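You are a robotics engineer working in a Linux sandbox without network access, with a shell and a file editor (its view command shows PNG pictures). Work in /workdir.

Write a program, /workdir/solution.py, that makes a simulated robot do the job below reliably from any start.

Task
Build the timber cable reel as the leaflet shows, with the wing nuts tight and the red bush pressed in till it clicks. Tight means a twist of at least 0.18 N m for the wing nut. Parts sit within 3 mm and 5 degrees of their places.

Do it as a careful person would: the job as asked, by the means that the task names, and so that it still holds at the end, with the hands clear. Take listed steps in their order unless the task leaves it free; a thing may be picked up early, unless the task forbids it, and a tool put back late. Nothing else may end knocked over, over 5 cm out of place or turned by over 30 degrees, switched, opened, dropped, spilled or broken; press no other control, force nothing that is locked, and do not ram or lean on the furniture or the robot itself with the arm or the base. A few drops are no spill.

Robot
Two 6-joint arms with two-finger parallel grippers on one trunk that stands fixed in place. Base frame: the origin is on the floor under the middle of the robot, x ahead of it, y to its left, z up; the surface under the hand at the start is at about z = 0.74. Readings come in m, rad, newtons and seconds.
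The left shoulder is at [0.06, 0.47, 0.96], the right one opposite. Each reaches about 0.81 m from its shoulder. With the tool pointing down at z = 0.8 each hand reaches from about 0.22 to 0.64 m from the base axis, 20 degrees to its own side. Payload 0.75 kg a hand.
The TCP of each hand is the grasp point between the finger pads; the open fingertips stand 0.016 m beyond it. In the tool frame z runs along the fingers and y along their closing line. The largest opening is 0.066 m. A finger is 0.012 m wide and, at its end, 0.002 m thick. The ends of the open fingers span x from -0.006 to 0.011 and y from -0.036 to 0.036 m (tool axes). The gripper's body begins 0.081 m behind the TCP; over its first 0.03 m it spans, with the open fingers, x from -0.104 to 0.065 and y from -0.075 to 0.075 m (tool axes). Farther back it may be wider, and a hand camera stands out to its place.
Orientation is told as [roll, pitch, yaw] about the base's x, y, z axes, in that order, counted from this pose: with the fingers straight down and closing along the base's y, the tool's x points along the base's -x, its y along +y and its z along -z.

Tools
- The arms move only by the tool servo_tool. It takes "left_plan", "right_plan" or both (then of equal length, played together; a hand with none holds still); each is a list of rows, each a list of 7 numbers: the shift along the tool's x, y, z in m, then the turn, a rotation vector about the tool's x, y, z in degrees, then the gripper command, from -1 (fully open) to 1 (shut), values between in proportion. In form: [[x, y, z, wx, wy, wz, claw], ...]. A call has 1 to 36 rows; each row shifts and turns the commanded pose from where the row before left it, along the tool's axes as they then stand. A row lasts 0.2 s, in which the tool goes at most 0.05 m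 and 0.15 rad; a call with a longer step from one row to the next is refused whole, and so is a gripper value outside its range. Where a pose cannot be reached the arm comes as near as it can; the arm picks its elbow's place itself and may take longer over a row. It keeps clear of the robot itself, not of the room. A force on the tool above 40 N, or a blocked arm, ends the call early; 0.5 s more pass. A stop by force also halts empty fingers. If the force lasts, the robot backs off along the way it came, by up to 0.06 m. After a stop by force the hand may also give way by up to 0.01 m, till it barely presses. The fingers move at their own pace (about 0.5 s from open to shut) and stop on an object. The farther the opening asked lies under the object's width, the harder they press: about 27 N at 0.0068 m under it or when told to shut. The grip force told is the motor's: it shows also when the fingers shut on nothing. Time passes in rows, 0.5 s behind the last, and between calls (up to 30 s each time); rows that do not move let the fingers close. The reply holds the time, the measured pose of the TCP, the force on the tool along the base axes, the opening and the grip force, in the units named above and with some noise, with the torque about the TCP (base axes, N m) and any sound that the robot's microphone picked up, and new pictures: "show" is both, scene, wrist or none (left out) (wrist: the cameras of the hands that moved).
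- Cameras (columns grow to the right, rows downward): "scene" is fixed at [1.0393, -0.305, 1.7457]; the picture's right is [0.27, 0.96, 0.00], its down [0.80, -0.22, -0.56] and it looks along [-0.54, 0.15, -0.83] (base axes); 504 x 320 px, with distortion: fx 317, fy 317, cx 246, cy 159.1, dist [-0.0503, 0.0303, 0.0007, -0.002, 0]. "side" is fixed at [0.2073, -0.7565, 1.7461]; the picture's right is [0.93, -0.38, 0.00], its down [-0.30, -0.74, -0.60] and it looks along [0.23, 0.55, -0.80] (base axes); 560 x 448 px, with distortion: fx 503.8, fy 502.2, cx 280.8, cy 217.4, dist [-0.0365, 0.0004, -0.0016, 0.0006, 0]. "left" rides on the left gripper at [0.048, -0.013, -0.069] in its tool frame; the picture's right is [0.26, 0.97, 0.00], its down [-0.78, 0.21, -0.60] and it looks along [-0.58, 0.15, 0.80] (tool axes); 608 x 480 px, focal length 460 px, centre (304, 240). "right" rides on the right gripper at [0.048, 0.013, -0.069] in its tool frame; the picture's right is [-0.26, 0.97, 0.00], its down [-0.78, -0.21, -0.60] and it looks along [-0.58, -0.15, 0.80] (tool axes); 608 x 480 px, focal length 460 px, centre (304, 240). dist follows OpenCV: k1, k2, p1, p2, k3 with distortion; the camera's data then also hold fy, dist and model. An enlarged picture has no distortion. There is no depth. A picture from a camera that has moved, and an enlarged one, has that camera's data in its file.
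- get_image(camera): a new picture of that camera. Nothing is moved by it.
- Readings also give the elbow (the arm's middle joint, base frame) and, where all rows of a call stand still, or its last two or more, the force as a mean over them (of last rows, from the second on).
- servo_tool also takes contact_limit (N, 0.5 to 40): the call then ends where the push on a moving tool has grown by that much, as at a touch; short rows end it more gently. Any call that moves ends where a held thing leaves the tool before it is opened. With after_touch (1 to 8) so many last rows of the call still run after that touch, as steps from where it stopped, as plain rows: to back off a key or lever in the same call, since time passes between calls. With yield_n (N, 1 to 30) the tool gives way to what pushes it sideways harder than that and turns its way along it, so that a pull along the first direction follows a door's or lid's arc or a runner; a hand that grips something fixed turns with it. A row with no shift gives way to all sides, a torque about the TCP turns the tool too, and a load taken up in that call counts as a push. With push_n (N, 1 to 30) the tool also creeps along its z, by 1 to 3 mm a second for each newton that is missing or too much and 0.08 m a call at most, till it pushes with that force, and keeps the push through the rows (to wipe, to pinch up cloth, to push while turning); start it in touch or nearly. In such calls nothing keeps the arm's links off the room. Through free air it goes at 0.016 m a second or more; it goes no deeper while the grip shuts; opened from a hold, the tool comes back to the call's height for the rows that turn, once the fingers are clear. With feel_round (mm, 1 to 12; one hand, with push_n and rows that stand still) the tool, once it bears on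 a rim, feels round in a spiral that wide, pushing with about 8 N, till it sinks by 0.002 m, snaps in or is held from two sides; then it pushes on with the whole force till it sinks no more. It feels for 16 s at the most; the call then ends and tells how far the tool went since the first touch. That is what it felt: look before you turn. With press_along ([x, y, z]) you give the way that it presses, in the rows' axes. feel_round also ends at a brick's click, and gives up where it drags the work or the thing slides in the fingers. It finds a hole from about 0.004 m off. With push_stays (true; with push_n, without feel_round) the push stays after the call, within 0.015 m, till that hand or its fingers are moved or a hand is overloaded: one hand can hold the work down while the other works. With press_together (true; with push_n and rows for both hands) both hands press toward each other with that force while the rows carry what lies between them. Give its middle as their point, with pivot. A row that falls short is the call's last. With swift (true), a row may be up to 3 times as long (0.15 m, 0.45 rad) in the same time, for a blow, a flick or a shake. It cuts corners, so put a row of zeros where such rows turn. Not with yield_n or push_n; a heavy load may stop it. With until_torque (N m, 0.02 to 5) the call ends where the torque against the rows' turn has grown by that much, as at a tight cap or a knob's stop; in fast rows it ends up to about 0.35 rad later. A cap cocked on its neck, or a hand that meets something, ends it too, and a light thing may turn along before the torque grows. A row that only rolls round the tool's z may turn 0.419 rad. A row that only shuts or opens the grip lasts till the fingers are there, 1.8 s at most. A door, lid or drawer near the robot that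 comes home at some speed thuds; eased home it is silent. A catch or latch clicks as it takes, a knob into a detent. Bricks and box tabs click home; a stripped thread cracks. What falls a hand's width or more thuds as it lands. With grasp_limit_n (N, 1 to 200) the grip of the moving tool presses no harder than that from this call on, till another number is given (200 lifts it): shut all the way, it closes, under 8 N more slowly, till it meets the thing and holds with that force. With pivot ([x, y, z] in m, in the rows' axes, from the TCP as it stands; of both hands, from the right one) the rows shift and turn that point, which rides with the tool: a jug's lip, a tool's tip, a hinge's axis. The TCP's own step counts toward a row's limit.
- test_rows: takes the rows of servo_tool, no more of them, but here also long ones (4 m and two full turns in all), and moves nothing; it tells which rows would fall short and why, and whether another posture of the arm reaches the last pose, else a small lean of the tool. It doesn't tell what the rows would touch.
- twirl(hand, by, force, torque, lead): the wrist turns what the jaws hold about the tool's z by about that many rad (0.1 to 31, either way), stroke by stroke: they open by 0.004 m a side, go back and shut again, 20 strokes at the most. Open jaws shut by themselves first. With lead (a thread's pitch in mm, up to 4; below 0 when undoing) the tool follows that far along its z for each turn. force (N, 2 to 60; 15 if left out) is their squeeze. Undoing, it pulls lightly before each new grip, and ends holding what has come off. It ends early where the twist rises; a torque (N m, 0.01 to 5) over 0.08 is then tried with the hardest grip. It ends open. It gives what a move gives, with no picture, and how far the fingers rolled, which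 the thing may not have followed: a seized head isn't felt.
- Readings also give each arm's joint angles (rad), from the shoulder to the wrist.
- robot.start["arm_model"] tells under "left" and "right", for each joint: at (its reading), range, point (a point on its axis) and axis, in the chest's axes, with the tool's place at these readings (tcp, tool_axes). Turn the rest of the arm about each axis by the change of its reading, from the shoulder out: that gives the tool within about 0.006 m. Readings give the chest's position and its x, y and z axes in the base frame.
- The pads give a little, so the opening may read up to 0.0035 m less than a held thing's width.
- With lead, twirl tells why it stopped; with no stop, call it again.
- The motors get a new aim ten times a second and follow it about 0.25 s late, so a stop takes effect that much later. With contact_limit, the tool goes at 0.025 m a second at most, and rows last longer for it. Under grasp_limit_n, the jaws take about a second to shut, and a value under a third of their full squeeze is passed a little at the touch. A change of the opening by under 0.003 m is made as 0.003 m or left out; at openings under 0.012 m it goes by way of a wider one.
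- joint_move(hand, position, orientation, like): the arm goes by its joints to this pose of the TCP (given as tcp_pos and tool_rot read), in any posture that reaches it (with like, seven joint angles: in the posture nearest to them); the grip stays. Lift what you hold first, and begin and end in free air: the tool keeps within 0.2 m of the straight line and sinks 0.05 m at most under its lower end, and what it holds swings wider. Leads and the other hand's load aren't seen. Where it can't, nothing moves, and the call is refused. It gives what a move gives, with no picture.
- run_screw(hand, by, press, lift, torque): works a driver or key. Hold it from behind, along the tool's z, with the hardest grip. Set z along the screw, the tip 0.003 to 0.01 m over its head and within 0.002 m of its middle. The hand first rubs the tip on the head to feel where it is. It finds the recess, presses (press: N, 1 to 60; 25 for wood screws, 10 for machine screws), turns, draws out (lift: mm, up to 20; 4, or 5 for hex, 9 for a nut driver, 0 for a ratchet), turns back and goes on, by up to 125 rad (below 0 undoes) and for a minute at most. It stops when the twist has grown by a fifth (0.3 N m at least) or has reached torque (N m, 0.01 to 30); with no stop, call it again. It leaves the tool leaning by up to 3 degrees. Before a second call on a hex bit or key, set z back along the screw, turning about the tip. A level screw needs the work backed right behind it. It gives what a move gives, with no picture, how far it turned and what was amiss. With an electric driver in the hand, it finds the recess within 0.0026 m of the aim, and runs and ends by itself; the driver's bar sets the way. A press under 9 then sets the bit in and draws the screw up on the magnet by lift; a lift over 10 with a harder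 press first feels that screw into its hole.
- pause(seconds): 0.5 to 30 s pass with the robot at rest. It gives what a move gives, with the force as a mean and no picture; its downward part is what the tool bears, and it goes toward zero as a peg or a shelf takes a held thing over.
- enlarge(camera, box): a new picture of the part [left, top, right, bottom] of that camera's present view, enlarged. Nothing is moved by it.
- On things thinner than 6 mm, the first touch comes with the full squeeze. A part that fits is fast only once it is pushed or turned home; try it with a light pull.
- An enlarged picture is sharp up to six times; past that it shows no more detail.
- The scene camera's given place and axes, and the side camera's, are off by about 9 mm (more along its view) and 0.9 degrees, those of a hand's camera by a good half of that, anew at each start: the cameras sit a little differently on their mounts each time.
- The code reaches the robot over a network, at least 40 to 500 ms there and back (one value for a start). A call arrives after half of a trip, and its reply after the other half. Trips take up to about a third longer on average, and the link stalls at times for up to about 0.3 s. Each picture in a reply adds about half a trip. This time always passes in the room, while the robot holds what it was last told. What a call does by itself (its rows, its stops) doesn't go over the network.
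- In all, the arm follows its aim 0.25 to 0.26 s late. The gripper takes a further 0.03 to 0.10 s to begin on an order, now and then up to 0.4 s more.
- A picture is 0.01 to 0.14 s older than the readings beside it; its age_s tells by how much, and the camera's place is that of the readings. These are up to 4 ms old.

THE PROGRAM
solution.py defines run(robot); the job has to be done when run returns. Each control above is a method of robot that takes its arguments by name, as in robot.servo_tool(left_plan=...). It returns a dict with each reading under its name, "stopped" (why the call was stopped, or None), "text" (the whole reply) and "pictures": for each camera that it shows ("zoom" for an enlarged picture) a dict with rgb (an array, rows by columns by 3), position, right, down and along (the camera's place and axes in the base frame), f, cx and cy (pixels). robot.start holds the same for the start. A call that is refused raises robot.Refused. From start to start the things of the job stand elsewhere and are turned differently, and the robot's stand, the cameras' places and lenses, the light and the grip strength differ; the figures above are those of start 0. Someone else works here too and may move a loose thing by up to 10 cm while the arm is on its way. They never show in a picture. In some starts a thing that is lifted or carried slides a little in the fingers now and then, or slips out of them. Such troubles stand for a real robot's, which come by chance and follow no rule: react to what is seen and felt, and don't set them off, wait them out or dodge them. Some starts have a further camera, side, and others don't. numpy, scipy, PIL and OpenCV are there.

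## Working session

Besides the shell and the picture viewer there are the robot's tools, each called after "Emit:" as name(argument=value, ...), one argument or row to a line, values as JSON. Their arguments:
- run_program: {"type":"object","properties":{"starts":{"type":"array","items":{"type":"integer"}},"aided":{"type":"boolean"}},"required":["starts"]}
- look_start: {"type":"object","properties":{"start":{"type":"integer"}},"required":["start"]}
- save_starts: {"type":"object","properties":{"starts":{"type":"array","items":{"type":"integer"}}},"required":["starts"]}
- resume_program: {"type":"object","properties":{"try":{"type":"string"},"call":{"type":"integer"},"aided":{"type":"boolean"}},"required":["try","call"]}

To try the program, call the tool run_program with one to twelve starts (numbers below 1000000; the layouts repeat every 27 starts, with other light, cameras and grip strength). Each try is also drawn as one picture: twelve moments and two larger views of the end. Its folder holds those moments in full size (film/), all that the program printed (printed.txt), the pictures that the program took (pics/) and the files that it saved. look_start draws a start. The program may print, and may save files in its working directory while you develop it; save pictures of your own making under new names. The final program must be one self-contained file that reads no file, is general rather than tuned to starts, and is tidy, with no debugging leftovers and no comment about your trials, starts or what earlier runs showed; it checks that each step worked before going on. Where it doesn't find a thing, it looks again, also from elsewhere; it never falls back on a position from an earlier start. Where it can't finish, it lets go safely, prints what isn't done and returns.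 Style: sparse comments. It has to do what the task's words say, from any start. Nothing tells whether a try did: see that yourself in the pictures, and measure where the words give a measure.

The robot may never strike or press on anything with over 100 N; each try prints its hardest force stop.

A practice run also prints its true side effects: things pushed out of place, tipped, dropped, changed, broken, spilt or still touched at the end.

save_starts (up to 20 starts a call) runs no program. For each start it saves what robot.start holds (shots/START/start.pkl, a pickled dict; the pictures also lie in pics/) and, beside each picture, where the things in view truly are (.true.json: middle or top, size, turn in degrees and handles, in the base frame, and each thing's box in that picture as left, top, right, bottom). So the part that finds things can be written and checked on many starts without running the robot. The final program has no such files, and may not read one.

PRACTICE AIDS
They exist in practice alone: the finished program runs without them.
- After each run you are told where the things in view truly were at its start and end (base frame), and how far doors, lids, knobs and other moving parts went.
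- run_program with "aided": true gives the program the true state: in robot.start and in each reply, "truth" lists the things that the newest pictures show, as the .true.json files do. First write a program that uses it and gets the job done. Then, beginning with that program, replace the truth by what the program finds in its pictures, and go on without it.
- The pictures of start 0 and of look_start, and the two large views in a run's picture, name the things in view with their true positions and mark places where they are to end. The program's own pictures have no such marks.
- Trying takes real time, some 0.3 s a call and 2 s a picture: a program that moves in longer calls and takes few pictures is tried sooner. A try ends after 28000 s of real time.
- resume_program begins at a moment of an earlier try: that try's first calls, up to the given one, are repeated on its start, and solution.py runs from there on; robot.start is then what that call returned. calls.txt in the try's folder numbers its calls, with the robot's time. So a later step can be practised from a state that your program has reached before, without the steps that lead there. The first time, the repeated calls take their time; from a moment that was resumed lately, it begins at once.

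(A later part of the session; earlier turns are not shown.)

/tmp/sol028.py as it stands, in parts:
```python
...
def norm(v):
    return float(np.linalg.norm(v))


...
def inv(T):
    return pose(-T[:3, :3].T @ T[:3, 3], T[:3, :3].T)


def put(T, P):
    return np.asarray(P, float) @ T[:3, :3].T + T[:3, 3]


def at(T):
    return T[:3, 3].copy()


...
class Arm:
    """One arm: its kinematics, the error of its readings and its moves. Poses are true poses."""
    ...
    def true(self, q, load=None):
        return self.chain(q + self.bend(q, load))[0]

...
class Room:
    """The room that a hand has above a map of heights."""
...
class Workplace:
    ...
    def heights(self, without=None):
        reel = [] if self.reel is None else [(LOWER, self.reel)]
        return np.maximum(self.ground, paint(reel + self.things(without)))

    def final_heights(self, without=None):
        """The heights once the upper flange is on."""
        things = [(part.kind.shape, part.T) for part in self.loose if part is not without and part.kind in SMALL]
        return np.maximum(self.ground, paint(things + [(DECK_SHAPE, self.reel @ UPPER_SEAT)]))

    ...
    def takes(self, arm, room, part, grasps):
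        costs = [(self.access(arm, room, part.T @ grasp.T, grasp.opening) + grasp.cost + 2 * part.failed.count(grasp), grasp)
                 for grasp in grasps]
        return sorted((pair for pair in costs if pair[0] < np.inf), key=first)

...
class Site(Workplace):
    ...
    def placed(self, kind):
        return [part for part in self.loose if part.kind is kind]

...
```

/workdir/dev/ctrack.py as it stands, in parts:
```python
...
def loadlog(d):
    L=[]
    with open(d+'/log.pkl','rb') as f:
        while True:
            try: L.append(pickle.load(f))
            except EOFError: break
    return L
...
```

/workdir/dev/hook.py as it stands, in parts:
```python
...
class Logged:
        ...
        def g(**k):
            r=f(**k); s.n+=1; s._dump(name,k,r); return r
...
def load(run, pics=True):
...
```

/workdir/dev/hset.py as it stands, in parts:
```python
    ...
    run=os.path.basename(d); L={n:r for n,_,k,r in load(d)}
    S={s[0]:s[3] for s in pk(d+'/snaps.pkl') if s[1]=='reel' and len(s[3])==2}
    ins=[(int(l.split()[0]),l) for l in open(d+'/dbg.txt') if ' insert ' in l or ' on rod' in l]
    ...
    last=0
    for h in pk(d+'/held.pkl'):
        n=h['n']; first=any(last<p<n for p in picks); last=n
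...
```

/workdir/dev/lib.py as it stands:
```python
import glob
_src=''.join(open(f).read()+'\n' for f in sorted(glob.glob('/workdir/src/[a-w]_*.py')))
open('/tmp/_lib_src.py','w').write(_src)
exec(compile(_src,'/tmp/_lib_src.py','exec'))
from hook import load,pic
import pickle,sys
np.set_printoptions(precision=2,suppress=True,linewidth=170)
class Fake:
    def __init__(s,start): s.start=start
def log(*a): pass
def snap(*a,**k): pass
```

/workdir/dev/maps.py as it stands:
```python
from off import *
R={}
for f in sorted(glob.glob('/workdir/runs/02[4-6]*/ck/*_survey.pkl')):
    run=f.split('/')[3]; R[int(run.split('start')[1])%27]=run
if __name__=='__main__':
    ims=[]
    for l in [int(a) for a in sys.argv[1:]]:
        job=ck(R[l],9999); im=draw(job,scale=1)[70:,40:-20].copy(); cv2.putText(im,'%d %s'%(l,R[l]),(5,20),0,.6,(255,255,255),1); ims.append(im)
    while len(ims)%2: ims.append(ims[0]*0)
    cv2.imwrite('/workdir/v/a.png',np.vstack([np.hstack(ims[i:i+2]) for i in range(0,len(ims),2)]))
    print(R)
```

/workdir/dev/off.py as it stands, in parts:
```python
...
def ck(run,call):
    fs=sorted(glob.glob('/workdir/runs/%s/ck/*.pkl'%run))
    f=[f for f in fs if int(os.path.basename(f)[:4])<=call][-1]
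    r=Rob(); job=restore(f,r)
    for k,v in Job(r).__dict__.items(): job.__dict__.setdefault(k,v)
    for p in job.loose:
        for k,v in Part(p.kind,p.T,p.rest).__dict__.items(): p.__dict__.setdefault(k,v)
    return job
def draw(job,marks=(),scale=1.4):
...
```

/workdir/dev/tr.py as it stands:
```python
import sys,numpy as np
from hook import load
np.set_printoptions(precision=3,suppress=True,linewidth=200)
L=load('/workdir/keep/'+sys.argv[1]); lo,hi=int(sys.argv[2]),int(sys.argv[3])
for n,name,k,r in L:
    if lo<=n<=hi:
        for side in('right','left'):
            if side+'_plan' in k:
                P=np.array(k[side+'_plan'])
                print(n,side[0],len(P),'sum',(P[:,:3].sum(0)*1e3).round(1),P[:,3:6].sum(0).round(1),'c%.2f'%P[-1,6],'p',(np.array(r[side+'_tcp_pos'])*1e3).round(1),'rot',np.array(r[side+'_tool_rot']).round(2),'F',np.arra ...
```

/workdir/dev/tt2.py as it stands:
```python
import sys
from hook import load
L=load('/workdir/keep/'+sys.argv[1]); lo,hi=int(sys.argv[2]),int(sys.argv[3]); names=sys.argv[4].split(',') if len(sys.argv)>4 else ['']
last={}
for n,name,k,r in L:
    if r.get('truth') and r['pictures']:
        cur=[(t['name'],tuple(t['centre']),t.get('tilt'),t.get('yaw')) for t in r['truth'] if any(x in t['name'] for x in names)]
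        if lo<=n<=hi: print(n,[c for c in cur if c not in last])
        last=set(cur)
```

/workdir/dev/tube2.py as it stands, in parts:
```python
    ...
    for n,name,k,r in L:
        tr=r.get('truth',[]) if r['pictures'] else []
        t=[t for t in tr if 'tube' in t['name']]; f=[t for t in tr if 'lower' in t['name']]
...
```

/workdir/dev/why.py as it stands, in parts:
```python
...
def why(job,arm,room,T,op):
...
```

```bash
cd /workdir/dev; python3 tt2.py 027_start65 110 127 tube,lower; python3 tr.py 027_start65 116 126 | cut -c1-200; python3 tt2.py 027_start69 80 100 tube,lower; python3 tr.py 027_start69 88 99| cut -c1-200;  python3 tt2.py 028_start90 135 158 tube,lower; python3 tr.py 028_start90 146 157| cut -c1-200
```

```text
116 [('lower flange', (0.389, -0.157, 0.803), 0, -179.0), ('spindle tube', (0.389, -0.157, 0.804), 0, -51.0)]
126 [('lower flange', (0.388, -0.157, 0.803), 0, -179.0), ('spindle tube', (0.388, -0.157, 0.804), 0, -40.0)]
116 r 3 sum [  3.8 -18.4  -7. ] [ 0.8 -0.1 -0.1] c1.00 p [ 362.4 -236.9  863.5] rot [ 0.03  0.26 -0.37] F [ 8.  6. -5.] w15.2 t279.6  
117 r 3 sum [-8.  13.  17.9] [-1.   8.  -0.3] c1.00 p [ 369.1 -225.9  852.9] rot [ 0.06  0.38 -0.35] F [-3. -1.  1.] w15.2 t281.0  
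118 r 1 sum [-0.5  1.1 -1. ] [-0.2 -0.1 -0.6] c1.00 p [ 369.1 -226.1  852.4] rot [ 0.06  0.38 -0.35] F [-6. -4.  2.] w15.2 t281.8  
119 r 1 sum [0. 0. 0.] [-0.  -0.  -0.6] c1.00 p [ 369.2 -226.   852.4] rot [ 0.06  0.38 -0.34] F [-6. -4.  1.] w15.2 t282.6  
120 r 1 sum [-1.9 -2.8  9.9] [1.  1.  0.5] c1.00 p [ 368.8 -226.5  846.1] rot [ 0.06  0.39 -0.34] F [-7. -4.  5.] w15.2 t283.4  
121 r 1 sum [ 0.8 -4.3  6.8] [1.2 0.7 0.6] c1.00 p [ 369.3 -227.2  844.9] rot [ 0.05  0.4  -0.36] F [-2. -2. 11.] w15.0 t284.2  
122 r 1 sum [-2.5 -0.4  5.7] [ 0.3  0.2 -0.2] c1.00 p [ 372.2 -230.   843.1] rot [ 0.06  0.4  -0.35] F [ 2. -2. 18.] w15.2 t285.0  
123 r 3 sum [-0.3  2.8 -2.9] [-0.8 -0.9  0.7] c1.00 p [ 373.4 -228.7  841.7] rot [ 0.05  0.39 -0.36] F [ 5. -2. 18.] w15.2 t286.2  
124 r 3 sum [ -3.4   3.  -15.6] [-1.8 -0.8 -0.1] c0.27 p [ 373.4 -228.2  838.8] rot [ 0.04  0.39 -0.36] F [-2. -1. -3.] w24.2 t287.5  
125 r 4 sum [ -0.3   1.5 -51.8] [-0.4 -0.6 -0.1] c0.27 p [ 390.2 -236.6  881.9] rot [ 0.05  0.39 -0.36] F [ 0.  1. -6.] w24.2 t288.9  
126 r 3 sum [0. 0. 0.] [0. 0. 0.] c-1.00 p [ 390.8 -236.6  883.1] rot [ 0.05  0.39 -0.36] F [ 4.  1. -4.] w65.6 t290.3  
81 []
88 []
99 [('spindle tube', (0.404, -0.184, 0.804), 0, -99.0)]
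88 r 20 sum [-152.2 -269.   -17. ] [-3.9  2.3 17.8] c1.00 p [ 381.9 -272.5  864.2] rot [-0.01  0.28 -0.33] F [1. 0. 3.] w15.2 t241.7  
89 r 4 sum [-7.3 15.9  6.4] [-0.5  8.7 -0.1] c1.00 p [ 387.7 -258.   856.7] rot [-0.    0.44 -0.33] F [-1. -1.  7.] w15.2 t243.5  
90 r 1 sum [-2.6  0.9 -2.9] [ 0.1 -0.8 -0. ] c1.00 p [ 389.1 -259.4  854.2] rot [-0.    0.43 -0.34] F [-6. -3.  1.] w15.2 t244.4  
91 r 1 sum [-0.6  0.9 -1.1] [-0.1 -0.2  0.4] c1.00 p [ 391.1 -259.5  853.9] rot [-0.    0.43 -0.34] F [-9. -5.  1.] w15.2 t245.4  
92 r 1 sum [1.1 0.3 1.1] [ 0.8 -0.4  0. ] c1.00 p [ 391.7 -258.9  854. ] rot [-0.02  0.42 -0.34] F [-6. -2.  1.] w15.2 t246.3  
93 r 1 sum [ 1.7 -0.2  1.8] [ 0.3  0.2 -0.1] c1.00 p [ 391.1 -258.1  854.1] rot [-0.02  0.42 -0.34] F [-2. -3.  1.] w15.2 t247.3  
94 r 1 sum [ 1.1 -0.8 -0. ] [ 0.2  0.3 -1.1] c1.00 p [ 390.2 -257.9  854.2] rot [-0.02  0.42 -0.32] F [-5. -4.  1.] w15.2 t248.2  
95 r 1 sum [-2.6 -2.1 11.5] [1.1 1.3 0.5] c1.00 p [ 389.7 -257.3  852.5] rot [-0.02  0.43 -0.33] F [-3. -4. 15.] w15.2 t249.2  
96 r 1 sum [-2.8 -0.2  6.1] [0.6 0.  0. ] c1.00 p [ 393.1 -258.2  851.1] rot [-0.02  0.43 -0.34] F [-0. -3. 21.] w15.2 t250.1  
97 r 1 sum [-1.4 -1.1  6.3] [0.6 0.7 0.2] c1.00 p [ 394.3 -258.   850.6] rot [-0.02  0.43 -0.34] F [-4. -4. 28.] w15.2 t251.0  
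98 r 2 sum [  6.2   6.4 -39. ] [-3.1 -2.5  0.2] c1.00 p [ 393.3 -257.1  856.9] rot [-0.03  0.43 -0.34] F [ 1.  1. -6.] w15.2 t252.1  
99 r 3 sum [  5.4 -18.5  -3.6] [-0.1 -0.1 -0.4] c1.00 p [ 385.5 -271.   866.4] rot [-0.02  0.42 -0.33] F [ 8.  3. -4.] w15.2 t253.5  
140 []
147 []
157 [('lower flange', (0.39, -0.14, 0.803), 0, -99.0), ('spindle tube', (0.39, -0.14, 0.804), 0, -63.0)]
146 r 4 sum [  8.6   5.4 -49.3] [-1.8 -1.  -0.4] c1.00 p [308.   21.8 859.9] rot [ 0.02  0.23 -0.18] F [ 2.  2. -5.] w15.2 t341.9  
147 r 24 sum [ -75.1 -213.7    5.2] [ 15.5   2.2 -71.8] c1.00 p [ 470.6 -174.3  862.4] rot [-0.01  0.24  1.08] F [1. 0. 3.] w15.2 t347.4  
148 r 3 sum [-2.1 15.1  8.5] [ 1.1 -0.2  0. ] c1.00 p [ 457.1 -165.9  854. ] rot [-0.02  0.23  1.09] F [2. 2. 3.] w15.2 t348.8  
149 r 1 sum [ 3.3 -1.6  3.5] [-0.3  0.6 -0.2] c1.00 p [ 458.  -169.   851.2] rot [-0.02  0.24  1.09] F [-0.  0.  3.] w15.2 t349.6  
150 r 1 sum [-0.3  2.8  0.9] [-0.   0.2 -0.3] c1.00 p [ 457.3 -169.4  849.8] rot [-0.02  0.24  1.09] F [1. 1. 3.] w15.2 t350.4  
151 r 1 sum [-0.4  0.8 -0.1] [ 0.  -0.  -0.1] c1.00 p [ 456.3 -169.6  849.1] rot [-0.02  0.25  1.09] F [2. 0. 3.] w15.2 t351.3  
152 r 1 sum [-0.4  1.   9.3] [-0.4  1.  -0.1] c1.00 p [ 455.  -169.5  845.8] rot [-0.02  0.25  1.09] F [2. 2. 6.] w15.2 t352.1  
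153 r 1 sum [-0.5 -1.4  0.5] [-0.4 -0.2  0. ] c1.00 p [ 454.5 -170.4  841.4] rot [-0.01  0.26  1.1 ] F [-5. -4.  1.] w15.2 t352.9  
154 r 3 sum [-2.2  1.   8.5] [0.1 0.2 0.6] c1.00 p [ 454.9 -170.5  840.9] rot [-0.01  0.26  1.09] F [-4. -5. 14.] w15.2 t354.1  
155 r 3 sum [  2.4  -1.1 -16. ] [ 0.6 -1.1 -0.4] c0.27 p [ 453.1 -170.4  833. ] rot [-0.01  0.27  1.09] F [11.  8. -4.] w24.2 t355.4  
156 r 5 sum [ -2.   -0.3 -38.2] [-0.2  0.9 -0.2] c0.27 p [ 459.3 -160.3  881.2] rot [-0.01  0.27  1.09] F [-11. -10.  -1.] w24.2 t357.0  
157 r 3 sum [0. 0. 0.] [0. 0. 0.] c-1.00 p [ 459.7 -159.6  880.6] rot [-0.01  0.27  1.09] F [-0.  0.  1.] w65.9 t358.5  
```

```bash
cd /workdir/dev; grep -n "TROUBLE\|HEARD" ../keep/028_start93/dbg.txt | cut -c1-120 | head -40; grep "insert\|  dip" ../keep/028_start93/dbg.txt | head -50 | cut -c1-120
```

```text
99:110 263 TROUBLE Lost('the stave was lost from sight')
148:244 748 TROUBLE Trouble('the stave does not go in')
244:384 948 TROUBLE Trouble('the stave does not go in')
303:477 1082 TROUBLE Trouble('the stave does not go in')
359:546 1202 TROUBLE Lost('the stave was lost from sight')
403:674 1697 TROUBLE Trouble('the stave does not go in')
443:774 2063 TROUBLE Trouble('no hand can move the stave')
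447:774 2063 TROUBLE Trouble('no hand can move the stave')
451:774 2063 TROUBLE Trouble('no hand can move the stave')
455:774 2063 TROUBLE Trouble('no hand can move the stave')
459:774 2063 TROUBLE Trouble('no hand can move the stave')
463:774 2063 TROUBLE Trouble('no hand can move the stave')
467:774 2063 TROUBLE Trouble('no hand can move the stave')
471:774 2063 TROUBLE Trouble('no hand can move the stave')
475:774 2063 TROUBLE Trouble('no hand can move the stave')
479:774 2063 TROUBLE Trouble('no hand can move the stave')
483:774 2063 TROUBLE Trouble('no hand can move the stave')
487:774 2063 TROUBLE Trouble('no hand can move the stave')
491:774 2063 TROUBLE Trouble('no hand can move the stave')
495:774 2063 TROUBLE Trouble('no hand can move the stave')
499:774 2063 TROUBLE Trouble('no hand can move the stave')
503:774 2063 TROUBLE Trouble('no hand can move the stave')
507:774 2063 TROUBLE Trouble('no hand can move the stave')
511:774 2063 TROUBLE Trouble('no hand can move the stave')
515:774 2063 TROUBLE Trouble('no hand can move the stave')
519:774 2063 TROUBLE Trouble('no hand can move the stave')
523:774 2063 TROUBLE Trouble('no hand can move the stave')
527:774 2063 TROUBLE Trouble('no hand can move the stave')
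531:774 2063 TROUBLE Trouble('no hand can move the stave')
93 236   dip 0.0 0.7
94 237   insert True [ 0.5  0.8 -0.1  0.2 -7.6  2.1]
226 730   dip 8.0 2.0
227 731   insert True [-0.5  1.7  4.6  4.7 -0.9 -6.3]
235 739   dip 8.0 9.2
235 739   insert False [ 5.9  0.2 12.2 14.1 -9.8 -5.6]
243 746   dip 8.0 8.4
243 746   insert False [  3.1   0.6  11.4  10.   -4.4 -10.5]
266 779   dip 8.0 6.9
266 779   insert False [ 1.2  0.7  9.9 -2.2  2.  -1.1]
273 786   dip 8.0 6.3
273 786   insert False [ 1.4  1.   9.3  9.4 -4.2  0.6]
280 793   dip 0.0 -0.7
281 794   insert True [-1.9  1.1  0.7  0.7  5.  -1.3]
318 858   dip 8.0 3.0
318 858   insert False [ 2.9  0.7  6.  -5.8 -5.3  1.8]
325 865   dip 0.0 -0.4
326 866   insert True [ 1.6  0.4  1.4  2.3 -6.8  7.9]
365 929   dip 8.0 5.7
365 929   insert False [ 1.5  0.5  8.7  5.  -5.9  2.2]
372 936   dip 8.0 5.3
372 936   insert False [ 1.6 -0.3  8.3 -2.5 -6.1  3.8]
383 947   dip 8.0 5.1
383 947   insert False [ 0.6  0.2  8.1 -2.1  0.1  0.6]
411 984   dip 8.0 7.5
411 984   insert False [ 2.  -1.1 10.5  3.   0.  -2.2]
418 991   dip 4.0 0.0
419 992   insert True [ 0.2 -1.7  0.7 -3.1  2.   2.5]
456 1062   dip 8.0 7.8
456 1062   insert False [  4.3   0.3  10.8   7.1 -14.3  -2.8]
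463 1068   dip 8.0 1.2
464 1070   insert True [ 3.6  0.4  4.  11.3 -6.4 -2. ]
475 1080   dip 4.0 1.2
476 1081   insert True [ 1.9  2.6  4.  14.6 -1.8 -5.3]
498 1114   dip 0.0 -1.0
499 1116   insert True [ -0.8  -0.9  -1.   -3.8   4.4 -12.5]
529 1173   dip 0.0 0.3
530 1174   insert True [ 1.   0.7  0.8  3.8 -1.9  0.6]
657 1679   dip 8.0 2.1
658 1680   insert True [-1.3 -0.2  5.  -0.8  3.7  1.8]
664 1686   dip 8.0 1.8
665 1688   insert True [-1.   0.2  4.7  1.1  3.   1.6]
672 1695   dip 8.0 1.5
673 1696   insert True [ 1.1  0.6  4.5  1.8 -4.   2.2]
696 1731   dip 4.0 -0.4
697 1732   insert True [-1.7 -1.   2.4 -8.1  2.8 -2.9]
```

```bash
cd /workdir/dev; grep "TROUBLE\|HEARD" ../keep/028_start86/dbg.txt | cut -c1-120 | head -20; awk '$1>=36 && $1<=60' ../keep/028_start86/dbg.txt | grep -v "found\|station" | cut -c1-170; cat ../keep/028_start86/printed.txt | tail -20
```

```text
42 180 TROUBLE Lost('the bush was lost from sight')
441 1060 TROUBLE Trouble('the fingers missed the washer')
471 1127 TROUBLE Trouble('the fingers missed the washer')
552 1281 TROUBLE Trouble('the fingers missed the washer')
982 2272 TROUBLE Trouble('no hand can move the bush')
982 2272 TROUBLE Trouble('no hand can move the bush')
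982 2272 TROUBLE Trouble('no hand can move the bush')
982 2272 TROUBLE Trouble('no hand can move the bush')
982 2272 TROUBLE Trouble('no hand can move the bush')
982 2272 TROUBLE Trouble('no hand can move the bush')
982 2272 TROUBLE Trouble('no hand can move the bush')
982 2272 TROUBLE Trouble('no hand can move the bush')
982 2272 TROUBLE Trouble('no hand can move the bush')
982 2272 TROUBLE Trouble('no hand can move the bush')
982 2272 TROUBLE Trouble('no hand can move the bush')
982 2272 TROUBLE Trouble('no hand can move the bush')
982 2272 TROUBLE Trouble('no hand can move the bush')
982 2272 TROUBLE Trouble('no hand can move the bush')
982 2272 TROUBLE Trouble('no hand can move the bush')
982 2272 TROUBLE Trouble('no hand can move the bush')
39 148 rack [536.4 131.8 740. ] -0.8274392365502288 -0.20884175149824724
39 148 === step 0 cpu 35 pics 39
39 148 site 1.2030996576550148 [ 0.4 -0.2  0.7]
39 148 shift bush [('right', 0.04)]
39 148 pick right bush [ 302.9 -226.9  740. ] tilt 0 q [0.8 0.4 2.1 0.  0.6 0.2]
41 178   see bush 0.1 95 [ 3.7  1.3 -4.6 -0.1 -0.1  0. ]
42 180   see bush 0.13 65 [-13.4 -17.1   3.2   0.2   0.2  -0. ]
42 180 TROUBLE Lost('the bush was lost from sight')
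44 186   closer bush 0.79 [ 286.  -280.6  747.2] [740.] [(0.73, array([ 284.7, -280.9,  747.3]))]
44 186 === step 0 cpu 36 pics 43
44 186 site 0.914358771433996 [ 0.4 -0.2  0.7]
45 189   reel 0.96 299 [-0.5 -0.3 -0.   5.5  1.9  3.9]
48 194   settle 2 [-0.6  0.3  0.7 -4.5 -0.4  5. ] -0.7
49 195 drag [-39.  -92.3   0. ] 0.0071
53 204   reel 0.91 554 [-0.  -0.1 -0.   6.9  1.3 -9.4]
53 204 === step 0 cpu 37 pics 45
53 204 fetch tube 0.02
53 204 pick right tube [ 596.2 -316.1  740. ] tilt 0 q [0.3 0.9 0.9 0.  1.4 0.7]
54 209   see tube 0.82 118 [-0.1  0.1 -0.6  1.8  3.1 -0. ]
56 212   settle 1 [ 0.7  0.2  1.   3.2 -8.5  2.1] -1.0
59 216   settle 2 [ 0.6  0.7  1.6  3.9 -8.9  3.3] -1.6
60 218   grip 24.8 32.6 [-0.5 -0.6 -1.6 -3.9  8.9 -3.3]
Not done: 1 x bush (no hand can move the bush).
built 18 calls 983 pics 183 cpu 102 clock 2285.8
```

```bash
cd /workdir/dev; cat off.py; cat why.py; awk '$1>=981' ../keep/028_start86/dbg.txt | head -8| cut -c1-200; grep -n "bush" ../keep/028_start86/dbg.txt | cut -c1-150 | head -20; ls ../keep/028_start86/ ../keep/028_start86/film; cat /tmp/cmdtune.txt
```

```text
from lib import *
import gzip,os,time
_x=open('/workdir/src/x_dev.py').read()
exec(_x[_x.index('def _ids'):_x.index('class Fake')])
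class Rob:
    class Refused(Exception): pass
    def __init__(s): s.start=pickle.load(open('/workdir/shots/0/start.pkl','rb'))
def ck(run,call):
    fs=sorted(glob.glob('/workdir/runs/%s/ck/*.pkl'%run))
    f=[f for f in fs if int(os.path.basename(f)[:4])<=call][-1]
    r=Rob(); job=restore(f,r)
    for k,v in Job(r).__dict__.items(): job.__dict__.setdefault(k,v)
    for p in job.loose:
        for k,v in Part(p.kind,p.T,p.rest).__dict__.items(): p.__dict__.setdefault(k,v)
    return job
def draw(job,marks=(),scale=1.4):
    h=job.heights()
    im=np.zeros(tuple(GRID)+(3,),np.uint8); im[job.top]=(70,110,70)
    im[h>0]=cv2.applyColorMap(np.clip(np.sqrt(h/0.34)*255,0,255).astype(np.uint8),cv2.COLORMAP_JET)[h>0]
    def px(p): c=cell_of(p); return int(c[1]),int(c[0])
    for a in job.arms:
        for r in (.4,.5,.58): cv2.circle(im,(int((a.base[1]-WORK_LOW[1])/CELL),int((a.base[0]-WORK_LOW[0])/CELL)),int(r/CELL),(200,200,200),1)
    for m in marks: cv2.circle(im,px(m),3,(255,0,255),-1)
    for p in job.loose:
        if p.kind is NUT: cv2.line(im,px(p.middle),px(p.middle+p.T[:3,2]*.03),(255,255,255),1)
    return cv2.resize(im[::-1,::-1],None,fx=scale,fy=scale,interpolation=cv2.INTER_NEAREST)
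from maps import *
import collections
def why(job,arm,room,T,op):
    q=arm.solve(T,-.035)
    if q is None: return 'solve'
    if any(meets_trunk(arm.chain(q)[0]@b,op,4*MM) for b in (np.eye(4),BACK)): return 'trunk'
    tips,body=hand_at(T,op)
    if room.over(tips,2)<-.4*MM: return 'tips'
    if room.over(body,6)<3*MM: return 'body'
    for n,U in (('back',T@BACK),('up',moved(T,Z*.035))):
        if arm.solve(U,-.035) is None: return n
    if room.cost(T@BACK,op)==np.inf: return 'backroom'
    return 'ok'
if __name__=='__main__':
  for a in sys.argv[1:]:
    job=restore('/tmp/dry_%s.pkl'%a,Rob())
    for p in [p for p in job.loose if p.kind is job.loose[0].kind or p.kind is NUT]:
      room=Room(job.heights(p)); print(a,p.kind.name,p.middle,[(round(norm((p.middle-arm.base)[:2]),2),dict(collections.Counter(why(job,arm,room,p.T@g.T,g.opening) for g in p.kind.grasps))) for arm in job.arms])
981 2269   reel 1.0 268 [-0.  -0.1 -0.6  4.8  1.1 13.8]
982 2272   reel 0.95 255 [-0.3 -0.2 -0.6  4.5  0.4 -0.2]
982 2272   see wing nut 0.81 127 [  0.7   0.4  -3.7   2.5   1.7 180.7]
982 2272   sits wing nut [  0.    0.3  -0.9   2.5   1.7 180.7]
982 2272 === step 18 cpu 93 pics 183
982 2272 fetch bush inf
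982 2272 shift bush []
982 2272 TROUBLE Trouble('no hand can move the bush')
42:39 148   found bush 1.08 [ 302.9 -226.9  747.2] 0 True
46:39 148 shift bush [('right', 0.04)]
47:39 148 pick right bush [ 302.9 -226.9  740. ] tilt 0 q [0.8 0.4 2.1 0.  0.6 0.2]
48:41 178   see bush 0.1 95 [ 3.7  1.3 -4.6 -0.1 -0.1  0. ]
49:42 180   see bush 0.13 65 [-13.4 -17.1   3.2   0.2   0.2  -0. ]
50:42 180 TROUBLE Lost('the bush was lost from sight')
51:44 186   closer bush 0.79 [ 286.  -280.6  747.2] [740.] [(0.73, array([ 284.7, -280.9,  747.3]))]
52:44 186   found bush 0.73 [ 284.7 -280.9  747.3] 0 True
718:982 2272 fetch bush inf
719:982 2272 shift bush []
720:982 2272 TROUBLE Trouble('no hand can move the bush')
722:982 2272 fetch bush inf
723:982 2272 shift bush []
724:982 2272 TROUBLE Trouble('no hand can move the bush')
726:982 2272 fetch bush inf
727:982 2272 shift bush []
728:982 2272 TROUBLE Trouble('no hand can move the bush')
730:982 2272 fetch bush inf
731:982 2272 shift bush []
732:982 2272 TROUBLE Trouble('no hand can move the bush')
../keep/028_start86/:
calls.txt
ck
dbg.txt
film
film.png
held.pkl
log.pkl
pics
printed.txt
snaps
snaps.pkl
solution.py

../keep/028_start86/film:
00_0s.png
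01_51s.png
02_115s.png
03_204s.png
04_321s.png
05_499s.png
06_811s.png
07_1001s.png
08_1236s.png
09_1526s.png
10_1883s.png
11_2286s.png
0.7815223490226632
```

```bash
cd /workdir/dev; cat lib.py | head -30; cat > w86.py <<'E'
from off import *
from why import why
import collections
job=ck('028_start86',982)
print(at(job.reel))
for p in job.loose:
    room=Room(job.heights(p)); print(p.kind.name,p.middle,p.support,[(round(norm((p.middle-arm.base)[:2]),2),dict(collections.Counter(why(job,arm,room,p.T@g.T,g.opening) for g in p.kind.grasps))) for arm in job.arms])
cv2.imwrite('/workdir/v/a.png',draw(job))
job=ck('028_start86',60)
p=job.placed(BUSH)[0]
for h in (job.heights(p),job.final_heights(p)):
    room=Room(h); print([c for c,_ in job.takes(job.right,room,p,BUSH.grasps)][:3],p.hops,p.failed)
E
python3 w86.py
```

```text
import glob
_src=''.join(open(f).read()+'\n' for f in sorted(glob.glob('/workdir/src/[a-w]_*.py')))
open('/tmp/_lib_src.py','w').write(_src)
exec(compile(_src,'/tmp/_lib_src.py','exec'))
from hook import load,pic
import pickle,sys
np.set_printoptions(precision=2,suppress=True,linewidth=170)
class Fake:
    def __init__(s,start): s.start=start
def log(*a): pass
def snap(*a,**k): pass
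[ 0.4  -0.26  0.74]
bush [ 0.28 -0.28  0.75] 0.7400000095367432 [(0.29, {'tips': 47, 'trunk': 14, 'solve': 11}), (0.78, {'solve': 72})]
[np.float64(0.07635029809537644), np.float64(0.07728908188579289), np.float64(0.08621865599395008)] 0 []
[np.float64(1.0256368136577279), np.float64(2.8626830524175095)] 0 []
```

```bash
cd /workdir; cat dev/ins.py; python3 dev/ins.py 'keep/028*' stave | cut -c1-170 | tail -130
```

```text
import sys,re,glob
pat=sys.argv[1]; kind=sys.argv[2]
for d in sorted(glob.glob(pat)):
    cur=None; out=[]; 
    for l in open(d+'/dbg.txt'):
        w=l.split()
        if len(w)<3: continue
        if w[2]=='pick':
            cur=None
            if kind in l and 'right' in l: cur=[w[0]+'t'+re.search(r'tilt (\d+)',l).group(1)]; out.append(cur)
        elif cur is not None:
            if w[2]=='settle': st=w[3]
            if w[2]=='dip': dp=w[3][:-2]
            if w[2]=='insert': cur.append('%s/s%s/d%s/z%s'%(w[3][0],st,dp,re.findall(r'-?\d+\.\d*',l.split('[')[1])[2]))
            if w[2]=='TROUBLE': cur.append('!')
    print(d[-8:],' | '.join(' '.join(c) for c in out if len(c)>1))
_start81 104t15 T/s2/d4/z0.5 | 142t15 T/s5/d0/z0.5 | 183t15 T/s0/d0/z-0. | 218t15 ! | 230t30 ! | 252t15 T/s5/d0/z-0.3 | 309t15 T/s1/d0/z1.3 | 344t15 T/s1/d4/z-0. | 379t15
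_start82 75t15 ! | 85t15 T/s5/d0/z0.2 | 119t15 F/s1/d8/z7.3 T/s3/d0/z0.7 | 162t15 T/s0/d0/z0.6 | 195t15 T/s6/d4/z-0.8 | 240t15 T/s3/d0/z0.6 | 275t15 T/s5/d0/z0.4 | 314t15
_start83 81t15 T/s0/d0/z1.3 | 109t15 T/s0/d0/z-0.1 | 143t15 T/s1/d4/z1.8 | 175t15 T/s2/d4/z-0.3 | 213t15 T/s0/d0/z0.3 | 245t15 T/s2/d0/z-0.8 | 280t15 T/s1/d0/z-0.6 | 316t
_start86 87t15 T/s1/d0/z-0.2 | 127t15 T/s4/d0/z-1.2 | 170t15 T/s0/d0/z0.4 | 207t15 T/s2/d4/z-0.8 | 250t15 T/s2/d0/z-0.3 | 287t15 T/s1/d0/z-0.3 | 326t15 T/s4/d0/z-0.4 | 36
_start89 108t15 T/s1/d0/z0.2 | 142t15 T/s2/d0/z0.8 | 180t15 T/s2/d4/z0.3 | 215t15 T/s4/d4/z-0.8 | 253t15 T/s6/d4/z0.1 | 292t15 T/s0/d0/z0.3 | 323t30 T/s1/d0/z0.1 | 359t15
_start90 99t15 T/s4/d4/z1.1 | 138t15 T/s3/d4/z1.4 | 175t15 T/s3/d0/z0.6 | 213t15 T/s0/d0/z1.7 | 247t15 T/s6/d0/z1.6 | 289t15 T/s1/d0/z0.5 | 332t15 T/s1/d0/z1.3 | 367t15 T
_start91 117t15 T/s6/d0/z-0.1 | 155t15 T/s1/d0/z0.3 | 190t15 T/s1/d0/z0.6 | 222t15 T/s4/d0/z0.5 | 256t15 T/s2/d0/z-0.4 | 292t15 T/s0/d0/z0.7 | 327t15 T/s1/d0/z0.8 | 366t1
_start93 208t15 T/s4/d8/z4.6 F/s2/d8/z12.2 F/s2/d8/z11.4 ! | 252t15 F/s0/d8/z9.9 F/s1/d8/z9.3 T/s3/d0/z0.7 | 299t15 F/s6/d8/z6. T/s3/d0/z1.4 | 344t15 F/s5/d8/z8.7 F/s1/d8
_start95 103t15 T/s6/d0/z1. | 146t15 T/s3/d0/z0.5 | 182t15 T/s2/d8/z1.2 | 217t15 T/s3/d0/z-0.3 | 258t15 T/s0/d0/z0.2 | 292t15 T/s0/d0/z-0.1 | 330t15 T/s1/d4/z0.9 | 370t15
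_start98 83t15 T/s2/d0/z-0.2 | 117t15 T/s4/d0/z1.1 | 154t15 T/s6/d0/z-0.7 | 197t15 T/s3/d4/z0.3 | 244t15 T/s2/d4/z0.7 | 283t15 T/s1/d0/z1. | 317t15 T/s3/d0/z0.8
```

```bash
cd /workdir/dev; grep "calibrated\|fingers" ../keep/028_start93/dbg.txt | cut -c1-260; grep -h "calibrated" ../keep/028_start9[01]/dbg.txt | cut -c1-260; awk '$1>=208 && $1<=420' ../keep/028_start93/dbg.txt | grep "held\|reel\|insert\|grip\|sits" | cut -c1-130
```

```text
13 48   fingers 1.0 85 [-2.3  0.7 -1.2]
13 48 calibrated right 9 [1.1 1.3 0.7 1.6 1.1 0.6 0.8 1.9 1.5] [ -0.    7.2  -7.7 -41.6  28.5 -20.1  -2.2   0.4  -0.9  -6.   -0.7  -3.6   0.2   0.8   3.1   0.1] [ 511.2 -154.2  740. ]
32 105   fingers 1.0 76 [ 1.9 -2.8 10.9]
32 105 calibrated left 8 [1.8 1.  1.  1.2 1.3 1.7 0.7 1. ] [ 11.2   0.7   3.6 -33.8  18.   43.3   1.9  -3.1  11.  -15.3   0.8  -1.6   0.1  -3.3  -4.2  -0.7] [ 507.2 -148.3  740. ]
13 46 calibrated right 9 [1.8 1.4 1.1 1.4 0.8 0.6 1.8 2.9 2.4] [ 0.4 -2.8  1.4 29.  23.2 69.2  7.4  5.9  7.2 -1.8  0.6  6.9  0.2  2.5  1.7  0.3] [471.6 -95.4 740. ]
32 106 calibrated left 8 [0.5 1.  0.5 0.6 0.4 0.9 0.6 0.8] [-4.3  1.5  2.8 15.  18.7 28.8  0.9 -4.   5.8  1.  -1.9 -3.8 -0.  -0.7  0.   1.1] [475.4 -99.8 740. ]
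13 54 calibrated right 9 [1.2 1.7 0.8 1.  1.3 1.5 0.9 0.9 1.1] [  0.  -10.1  13.9  31.  -10.3 -72.9  -5.4   0.3   0.4   7.9   4.5  -4.6   0.2  -0.3   0.6   0.3] [ 429.6 -143.2  740. ]
32 117 calibrated left 8 [0.6 0.8 0.9 1.  0.3 0.5 0.8 0.6] [  7.6  -3.2   3.9 -13.9  11.7 -17.4   1.   -1.1  -9.8   6.8   0.5  -1.8   0.1   0.3   0.3  -0.2] [ 432.4 -146.6  740. ]
216 717   grip 15.2 32.6 [ 0.4  0.3 -1.1  3.1 -2.1 -4.1]
218 723   held [0.68, 0.6] 170 [-1.1  0.6  0.9  6.   1.7 -1.7]
218 723   reel 1.0 63 [ 0.2  0.7  0.2  4.9  1.  -0.5]
227 731   insert True [-0.5  1.7  4.6  4.7 -0.9 -6.3]
229 733   held [0.69, 0.69] 173 [-0.4 -0.2  0.5 10.9 -0.3 -5.2]
229 733   reel 1.0 64 [-0.8 -0.7  0.4  3.4  1.7 -1.7]
235 739   insert False [ 5.9  0.2 12.2 14.1 -9.8 -5.6]
237 741   held [0.65, 0.57] 171 [-0.2 -0.3  0.3 10.1  0.6 -3.9]
237 741   reel 0.99 64 [ 0.1  0.1  0.3  3.9  1.4 -1.2]
243 746   insert False [  3.1   0.6  11.4  10.   -4.4 -10.5]
245 753   held [0.71, 0.72] 154 [  0.3   0.1   0.2 -12.8   5.   -2.8]
260 768   grip 15.2 32.7 [-0.2  0.8  0.5  1.4  4.3  1.8]
262 775   held [0.68, 0.51] 172 [-0.4 -0.4  0.  21.9 -1.5  0.1]
262 775   reel 0.91 61 [-0.2  0.1  0.3  4.4  2.   1. ]
266 779   insert False [ 1.2  0.7  9.9 -2.2  2.  -1.1]
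268 782   held [0.73, 0.76] 169 [-0.2 -0.   0.2  3.2 -0.   2.4]
268 782   reel 1.0 70 [ 0.2 -0.   0.3  2.2  0.7  2.1]
273 786   insert False [ 1.4  1.   9.3  9.4 -4.2  0.6]
275 789   held [0.76, 0.76] 155 [  0.1   0.2   0.1 -15.6   5.6  -0.8]
275 789   reel 0.99 71 [ 0.  -0.1  0.4  2.6  0.9 -2.7]
281 794   insert True [-1.9  1.1  0.7  0.7  5.  -1.3]
284 799   reel 0.98 125 [ 0.  -0.2  0.   2.4 -0.3 -0.1]
284 799   sits stave [ 0.4  0.4 -0.2 -6.3  1.8 -4.7]
292 816   grip 15.2 32.6 [ 1.1 -0.1 -0.3  2.7 -1.9 -0.5]
294 820   held [0.75, 0.8] 161 [-0.2  0.5 -0.2  3.   0.2  1.5]
306 844   grip 15.2 32.8 [ 0.1  0.4  0.6  4.9 -5.1  1.9]
308 850   held [0.77, 0.84] 125 [-0.9 -0.3 -0.1  0.7  0.7 -3. ]
308 850   reel 0.96 90 [-0.3  0.1 -0.4  3.5  2.7 -1.9]
318 858   insert False [ 2.9  0.7  6.  -5.8 -5.3  1.8]
320 861   held [0.83, 0.85] 124 [ 0.4  0.   4.5 -0.5  2.4 -1.4]
320 861   reel 0.96 95 [ 2.2  1.2 -0.2  2.9  1.1  3.6]
326 866   insert True [ 1.6  0.4  1.4  2.3 -6.8  7.9]
329 871   reel 0.94 112 [-0.1 -0.1 -0.2  4.7  2.9  4.9]
329 871   sits stave [ 1.1  0.5  0.7 -3.8  4.6  1.4]
337 886   grip 15.2 33.0 [-0.2  0.2 -2.3 -7.4 -7.1  5.4]
339 890   held [0.71, 0.71] 156 [ 0.  -0.3  0.7 -6.7 -0.6  0.5]
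354 916   grip 15.2 33.0 [-0.4 -0.8 -0.2 -9.8 -1.3  0.5]
356 922   held [0.75, 0.75] 169 [-0.2 -0.9 -0.1 17.5 -3.8  5.3]
356 922   reel 0.96 60 [-0.3 -0.5 -0.3  2.9  3.7 -0.3]
365 929   insert False [ 1.5  0.5  8.7  5.  -5.9  2.2]
367 932   held [0.77, 0.78] 166 [-0.1 -0.1  0.2  4.8  0.1  5.2]
367 932   reel 0.95 67 [  1.5   0.1  -0.3   4.7   4.1 -10.8]
372 936   insert False [ 1.6 -0.3  8.3 -2.5 -6.1  3.8]
374 938   held [0.78, 0.77] 166 [-0.  -0.1  0.   0.8  0.4  1.7]
374 938   reel 0.98 65 [-0.1 -0.3 -0.3  2.6  4.  -0.7]
383 947   insert False [ 0.6  0.2  8.1 -2.1  0.1  0.6]
385 954   held [0.74, 0.82] 165 [ -0.9   0.3   3.8 -14.5   7.8  -2.9]
399 968   grip 15.2 32.9 [-0.5  0.2 -1.9  0.6  4.3 -5.4]
401 975   held [0.63, 0.72] 168 [-1.6 -0.3  0.2  5.8 -1.7 -4.4]
401 975   reel 0.96 60 [-0.3 -0.1 -0.2  4.5  4.5 -6.1]
411 984   insert False [ 2.  -1.1 10.5  3.   0.  -2.2]
413 986   held [0.77, 0.78] 167 [-0.3  0.1  0.8 -2.8  8.1  9.1]
413 986   reel 0.9 52 [-2.7  2.2 -0.1  2.8  5.7 13.6]
419 992   insert True [ 0.2 -1.7  0.7 -3.1  2.   2.5]
```

```bash
cd /workdir/dev; cat > insb.py <<'E'
from lib import *
import re
def stream(f):
    with open(f,'rb') as h:
        while True:
            try: yield pickle.load(h)
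            except EOFError: return
rows=[]
for d in sorted(glob.glob('/workdir/keep/%s_start*'%sys.argv[1])):
    H={h['n']:h for h in stream(d+'/held.pkl')}; S={(n,tag):(a,Ts) for n,tag,a,Ts in stream(d+'/snaps.pkl')}
    start=next(stream(d+'/log.pkl'))[3]; last=None; out=[]
    for l in open(d+'/dbg.txt'):
        w=l.split()
        if len(w)>2 and w[2]=='held': last=int(w[0])
        if len(w)>2 and w[2]=='insert' and H[last]['kind']==1:
            h=H[last]; a=Arm.__new__(Arm); 
            class R: pass
            r=R(); r.start=dict(start,pictures={'right':dict(start['pictures']['right'])}); a=Arm(r,'right'); a.error=h['error']
            tool=a.true(h['q'],h['load']); T=S[(last,'held')][1][0]; held=inv(tool)@T
            res=np.array([float(x) for x in re.findall(r'-?\d+\.\d*',l.split('[')[1])])
            sgn=np.sign(held[1,0])  # stave x along tool y
            tilt=held[1,2]*sgn*1e3  # stave z leaning outward
            rad,tan=res[:3]@T[:3,0],res[:3]@T[:3,1]
            out.append((last,w[3][0],tilt,rad,tan,res[2],sgn,put(held,STAVE.grasps[h['grasp']].contact)[1]*sgn*1e3))
            rows.append((int(d[-2:]),w[3]=='True' and res[2]<3,tilt,rad,tan,sgn,out[-1][-1]))
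    print(d[-2:],' '.join('%s%+d/%.1f,%.1f'%(o[1] if o[5]<3 else o[1].lower(),o[2],o[3],o[4]) for o in out))
A=np.array(rows,float); ok=A[:,1]>0
print(len(A),ok.sum(),'sgn',A[:,5].mean(),'corr',np.corrcoef(A[ok,2],A[ok,3])[0,1],np.polyfit(A[ok,2],A[ok,3],1),'tilt ok',A[ok,2].mean(),A[ok,2].std(),'bad',A[~ok,2].mean(),A[~ok,2].std(),'rad',A[ok,3].mean(),A[ok,3].std(),'tan',A[ok,4].mean(),A[ok,4].std())
X_=np.c_[A[ok,2],A[ok,6],np.ones(ok.sum())]; print(np.linalg.lstsq(X_,A[ok,3],rcond=None)[0], A[ok,6].mean(),A[ok,6].std())
E
python3 insb.py '02[78]'; cat /tmp/cmdtune.txt
```

```text
57 T+0/0.9,-1.6 T-6/0.3,-1.2 T-11/1.2,1.4 T-3/-0.8,-0.6 T+1/1.4,0.6 T-3/0.6,-1.3 T+6/-1.2,-0.1 f+8/-0.5,3.5 f+7/-1.2,1.8 f+8/-2.8,0.6 f+3/-3.8,11.7 f+2/-1.7,5.9 T+2/0.1,-1.8
58 T+6/0.5,-3.2 T+5/-0.3,1.5 T-2/0.2,-1.6 f+0/2.1,-1.9 f+0/3.5,-0.7 f-1/2.0,-1.7 f-5/-2.7,5.1 f-1/4.2,-4.7 t+7/1.3,0.7 T+9/-1.0,-1.7 T-4/-0.6,0.6 f+4/2.7,-6.7 f+1/1.8,4.7 t+15/0.5,-2.1 t+13/-0.3,0.4 f+8/1.1,-1.8 t+7/1.3,0.1 f-2/-1.0,-2.4 t-15/0.6,0.5 T+7/1.0,-1.3 T+7/-0.0,-0.9
60 f+4/-3.6,3.7 t-3/0.5,3.7 f+2/-0.8,1.6 t-3/-0.6,4.0 t-4/-0.4,2.7 f+0/-2.0,6.3 T+8/0.3,1.4 T+7/-0.1,1.8 T+2/2.4,2.2 T-1/0.5,-0.1 T+8/-1.3,-5.7 f-2/-0.2,-0.6 t+2/0.1,-8.9 T-5/0.4,-2.7 T+3/-0.7,1.4 T+7/-0.8,1.3
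61 T+1/0.8,-1.9 T-11/0.2,-0.8 f+5/-0.2,-0.7 t+4/-1.0,5.8 T+8/1.1,0.5 T-1/0.4,-1.1 T-6/0.5,-1.7 T-3/-0.0,0.1 f+3/-2.5,0.3 T+11/-0.5,-1.3
65 f-1/-2.0,1.1 T-15/0.8,5.6 T+6/-0.2,-0.0 f-15/2.2,-0.2 T-14/1.6,-0.3 T-1/-0.9,0.1 T+13/-1.1,0.6 T+0/0.6,-0.1 f-12/-1.5,-3.4 f-16/-1.3,-1.5 t-17/0.7,-6.9 f-16/0.8,-0.9 f-14/-0.8,-4.0 t-7/-1.3,-4.6 T+3/-0.4,0.9 T+3/-0.6,-0.3
67 T+3/-0.4,1.2 T+2/0.2,0.1 t+5/-0.3,4.4 t+12/-0.7,6.9 f+0/5.5,-6.6 T+4/0.7,-0.6 f-1/0.9,0.4 f-2/1.7,-0.8 f-5/0.7,-1.7 f+0/0.3,1.2 T+0/-0.5,0.2 T+9/-0.2,-0.0 T-3/-0.3,1.3 T+2/-0.8,-0.3 T+13/-0.9,1.1
69 f-2/-2.2,5.3 f-2/-1.8,2.3 f-1/-0.8,1.9 t-1/-1.2,-3.0 T+1/0.3,1.6 T-6/1.8,-1.0 t+1/2.3,-0.1 t+12/1.4,1.1 f+13/2.9,-0.2 t+8/1.8,1.1 T-2/2.1,-0.9 T+0/0.4,1.0 T-2/-0.3,-0.1 T+5/-2.3,0.5
70 T+2/-1.3,0.1 T+6/0.6,-0.7 T+4/0.3,-1.4 f+8/-0.0,0.9 T-2/-0.0,0.5 T+5/-0.5,-0.0 f-5/-0.4,1.5 T-7/-0.1,-0.4 T-13/0.2,-0.5 T+3/1.4,1.7
72 T+8/-1.2,-1.5 f+0/-0.2,0.5 f+0/0.0,1.0 f+0/0.6,1.4 f+0/-0.4,0.9 f+0/1.0,1.0 f+0/0.0,3.9 f-6/-0.3,1.9 f-5/-0.4,1.8 T-5/-0.3,1.8 T+5/0.5,-2.1 f-3/3.5,0.6 T-4/-0.3,-0.4 T+9/0.6,-1.7 T-5/-0.2,2.0 T+3/0.3,-0.4 f+7/-2.2,10.2 T+0/-1.1,-0.5
74 t+18/-5.5,3.3 t+20/-4.0,0.9 f+19/-1.8,-0.6 T+17/-1.2,-0.8 T+5/0.7,-0.9 T-9/0.9,0.7 T+3/1.4,-0.4 T-3/0.2,0.9 T+0/0.0,-5.7 T-1/0.7,0.4 T+8/1.0,-0.5
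81 T+11/0.3,0.1 T+0/0.3,0.4 T-7/0.4,-1.7 T-7/1.0,-0.9 T+8/-0.6,-1.0 T+4/1.5,-0.2 T+7/0.6,-1.4 T+13/-0.0,1.3
82 T+2/1.0,-1.6 f+9/-1.0,0.7 T+3/-0.3,1.2 T+6/-0.2,-1.3 T+7/0.3,1.1 T+5/-0.1,-0.4 T-4/0.6,-1.4 T+3/-0.1,-0.1 T+4/-1.3,0.8
83 T+7/-0.6,-1.3 T-1/-0.2,1.3 T+13/-0.2,-0.9 T+1/-1.9,-0.9 T+9/-0.7,0.3 T+0/-0.2,1.1 T-6/-0.4,-0.5 T-4/0.9,0.1
86 T-6/-0.5,-0.0 T-8/0.2,0.5 T+10/-0.3,-0.4 T+5/-0.0,-0.5 T-2/0.6,-1.5 T-9/-0.1,1.5 T+5/0.8,1.5 T-7/0.1,0.5
89 T+5/-0.5,-1.1 T+3/-0.1,-0.1 T-14/1.6,0.0 T+0/-0.1,-0.7 T+11/-0.4,0.0 T-5/-0.2,1.6 T-10/0.6,-0.9 T+12/-0.2,-0.5
90 T-4/1.0,0.7 T+0/-0.5,-2.8 T+8/1.0,1.5 T-6/1.6,0.7 T+4/0.4,-0.0 T+1/0.2,-1.7 T-1/-1.9,1.7 T+1/-1.2,-1.8
91 T+0/0.6,-2.8 T+0/0.8,-0.1 T+7/0.7,-1.8 T+7/0.8,-0.8 T+0/0.5,-0.4 T+4/0.2,0.9 T+0/-0.3,-1.7 T+8/1.2,1.6
93 t-5/-1.4,-1.2 f-14/-2.6,5.2 f-23/-1.8,2.5 f-21/-0.8,0.9 f-24/-1.5,0.8 T-9/-0.2,-2.2 f-1/0.2,3.0 T-1/0.1,1.6 f-18/1.2,1.2 f-24/1.5,0.4 f-25/0.4,0.5 f-4/2.4,-0.4 T-4/0.9,-1.4 f+0/4.2,-0.9 t+0/3.5,-0.9 t+5/2.6,1.1 T+5/-1.0,-0.5 T+0/1.1,-0.6 t+0/0.3,1.3 t+1/0.5,0.9 t+0/0.2,-1.3 T+2/-0.4,2.0
95 T+5/0.9,-3.3 T-5/0.0,-0.4 T+5/-0.0,-0.9 T-2/-0.7,0.2 T-3/0.8,-0.5 T-9/-0.1,1.1 T+4/-0.8,-1.1 T+13/-1.5,0.8
98 T+10/-0.4,-1.7 T+4/0.3,-0.3 T-4/0.4,1.1 T+0/0.4,0.7 T-1/0.1,0.5 T-1/-0.1,0.6 T+4/-1.3,-1.0
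238 153 sgn -0.058823529411764705 corr -0.30564328242067834 [-0.04  0.14] tilt ok 1.3956003119307288 6.605945926968481 bad -1.0486673338786707 9.891785001426864 rad 0.08372917656138626 0.8030740665143252 tan -0.22409520646239 1.4024614439237517
[-0.04  0.34  0.02] 0.3259098212453386 0.21383469194006421
0.7815223490226632
```

```bash
cd /workdir/dev; for s in 89 90; do echo == $s; grep "TROUBLE\|HEARD" ../keep/028_start$s/dbg.txt | cut -c1-120 | head -16; done; for s in 83 91 95; do echo == $s; grep "TROUBLE\|HEARD" ../keep/028_start$s/dbg.txt | cut -c1-120 | head -26; done
```

```text
== 89
552 1225 TROUBLE Lost('the wing nut was lost from sight')
580 1294 TROUBLE Trouble('the fingers missed the wing nut')
584 1302 TROUBLE Lost('the wing nut was lost from sight')
889 2274 TROUBLE Trouble('the fingers missed the wing nut')
899 2295 TROUBLE Trouble('the wing nut sits badly in the fingers')
900 2301 TROUBLE Lost('the wing nut was lost from sight')
955 2697 TROUBLE Trouble('the right hand cannot go straight there')
956 2706 TROUBLE Trouble('the right hand cannot go straight there')
1114 3206 TROUBLE Trouble('a wing nut cannot be found')
1171 3509 TROUBLE Trouble('a wing nut cannot be found')
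1228 3814 TROUBLE Trouble('a wing nut cannot be found')
1283 4111 TROUBLE Trouble('a wing nut cannot be found')
1338 4399 TROUBLE Trouble('a wing nut cannot be found')
1395 4696 TROUBLE Trouble('a wing nut cannot be found')
1449 4984 TROUBLE Trouble('a wing nut cannot be found')
1504 5280 TROUBLE Trouble('a wing nut cannot be found')
== 90
452 918 TROUBLE Trouble('the fingers missed the washer')
616 1221 TROUBLE Moved('the reel was lost from sight')
747 1470 TROUBLE Trouble('the fingers missed the wing nut')
985 1917 TROUBLE Trouble('the fingers missed the wing nut')
989 1929 TROUBLE Lost('the wing nut was lost from sight')
1017 1984   HEARD  thud
1017 1984 TROUBLE Trouble('the fingers missed the wing nut')
1021 1993 TROUBLE Lost('the wing nut was lost from sight')
1088 2415 TROUBLE Trouble('a wing nut cannot be found')
1145 2689 TROUBLE Trouble('a wing nut cannot be found')
1205 2984 TROUBLE Trouble('a wing nut cannot be found')
1264 3272 TROUBLE Trouble('a wing nut cannot be found')
1325 3569 TROUBLE Trouble('a wing nut cannot be found')
1383 3868 TROUBLE Trouble('a wing nut cannot be found')
1441 4161 TROUBLE Trouble('a wing nut cannot be found')
1501 4460 TROUBLE Trouble('a wing nut cannot be found')
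== 83
403 930 TROUBLE Trouble('the fingers missed the washer')
481 1063 TROUBLE Trouble('the fingers missed the wing nut')
484 1070 TROUBLE Trouble('the right arm was stopped on its way')
590 1307 TROUBLE Trouble('the fingers do not get round the wing nut')
723 1590 TROUBLE Trouble('the fingers missed the wing nut')
948 2085   HEARD  snap
== 91
635 1306 TROUBLE Trouble('the fingers do not get round the wing nut')
875 1789 TROUBLE Trouble('the fingers do not get round the wing nut')
878 1799 TROUBLE Trouble('the left hand cannot go straight there')
1016 2081   HEARD  snap
== 95
464 1031 TROUBLE Lost('the washer was lost from sight')
507 1115 TROUBLE Trouble('the fingers missed the washer')
702 1513 TROUBLE Lost('the wing nut was lost from sight')
744 1748 TROUBLE Trouble('the fingers missed the wing nut')
864 2000 TROUBLE Trouble('the fingers missed the wing nut')
874 2022 TROUBLE Lost('the wing nut was lost from sight')
993 2275 TROUBLE Trouble('the fingers missed the wing nut')
997 2282 TROUBLE Lost('the wing nut was lost from sight')
1005 2302 TROUBLE Trouble('the fingers missed the wing nut')
1009 2314 TROUBLE Lost('the wing nut was lost from sight')
1012 2330 TROUBLE Trouble('the left hand cannot go straight there')
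1013 2332 TROUBLE Trouble('the left hand cannot go straight there')
1014 2334 TROUBLE Trouble('the left hand cannot go straight there')
1015 2337 TROUBLE Trouble('the left hand cannot go straight there')
1021 2351 TROUBLE Trouble('the fingers missed the wing nut')
1032 2372 TROUBLE Trouble('the fingers missed the wing nut')
1152 2621   HEARD  snap
```

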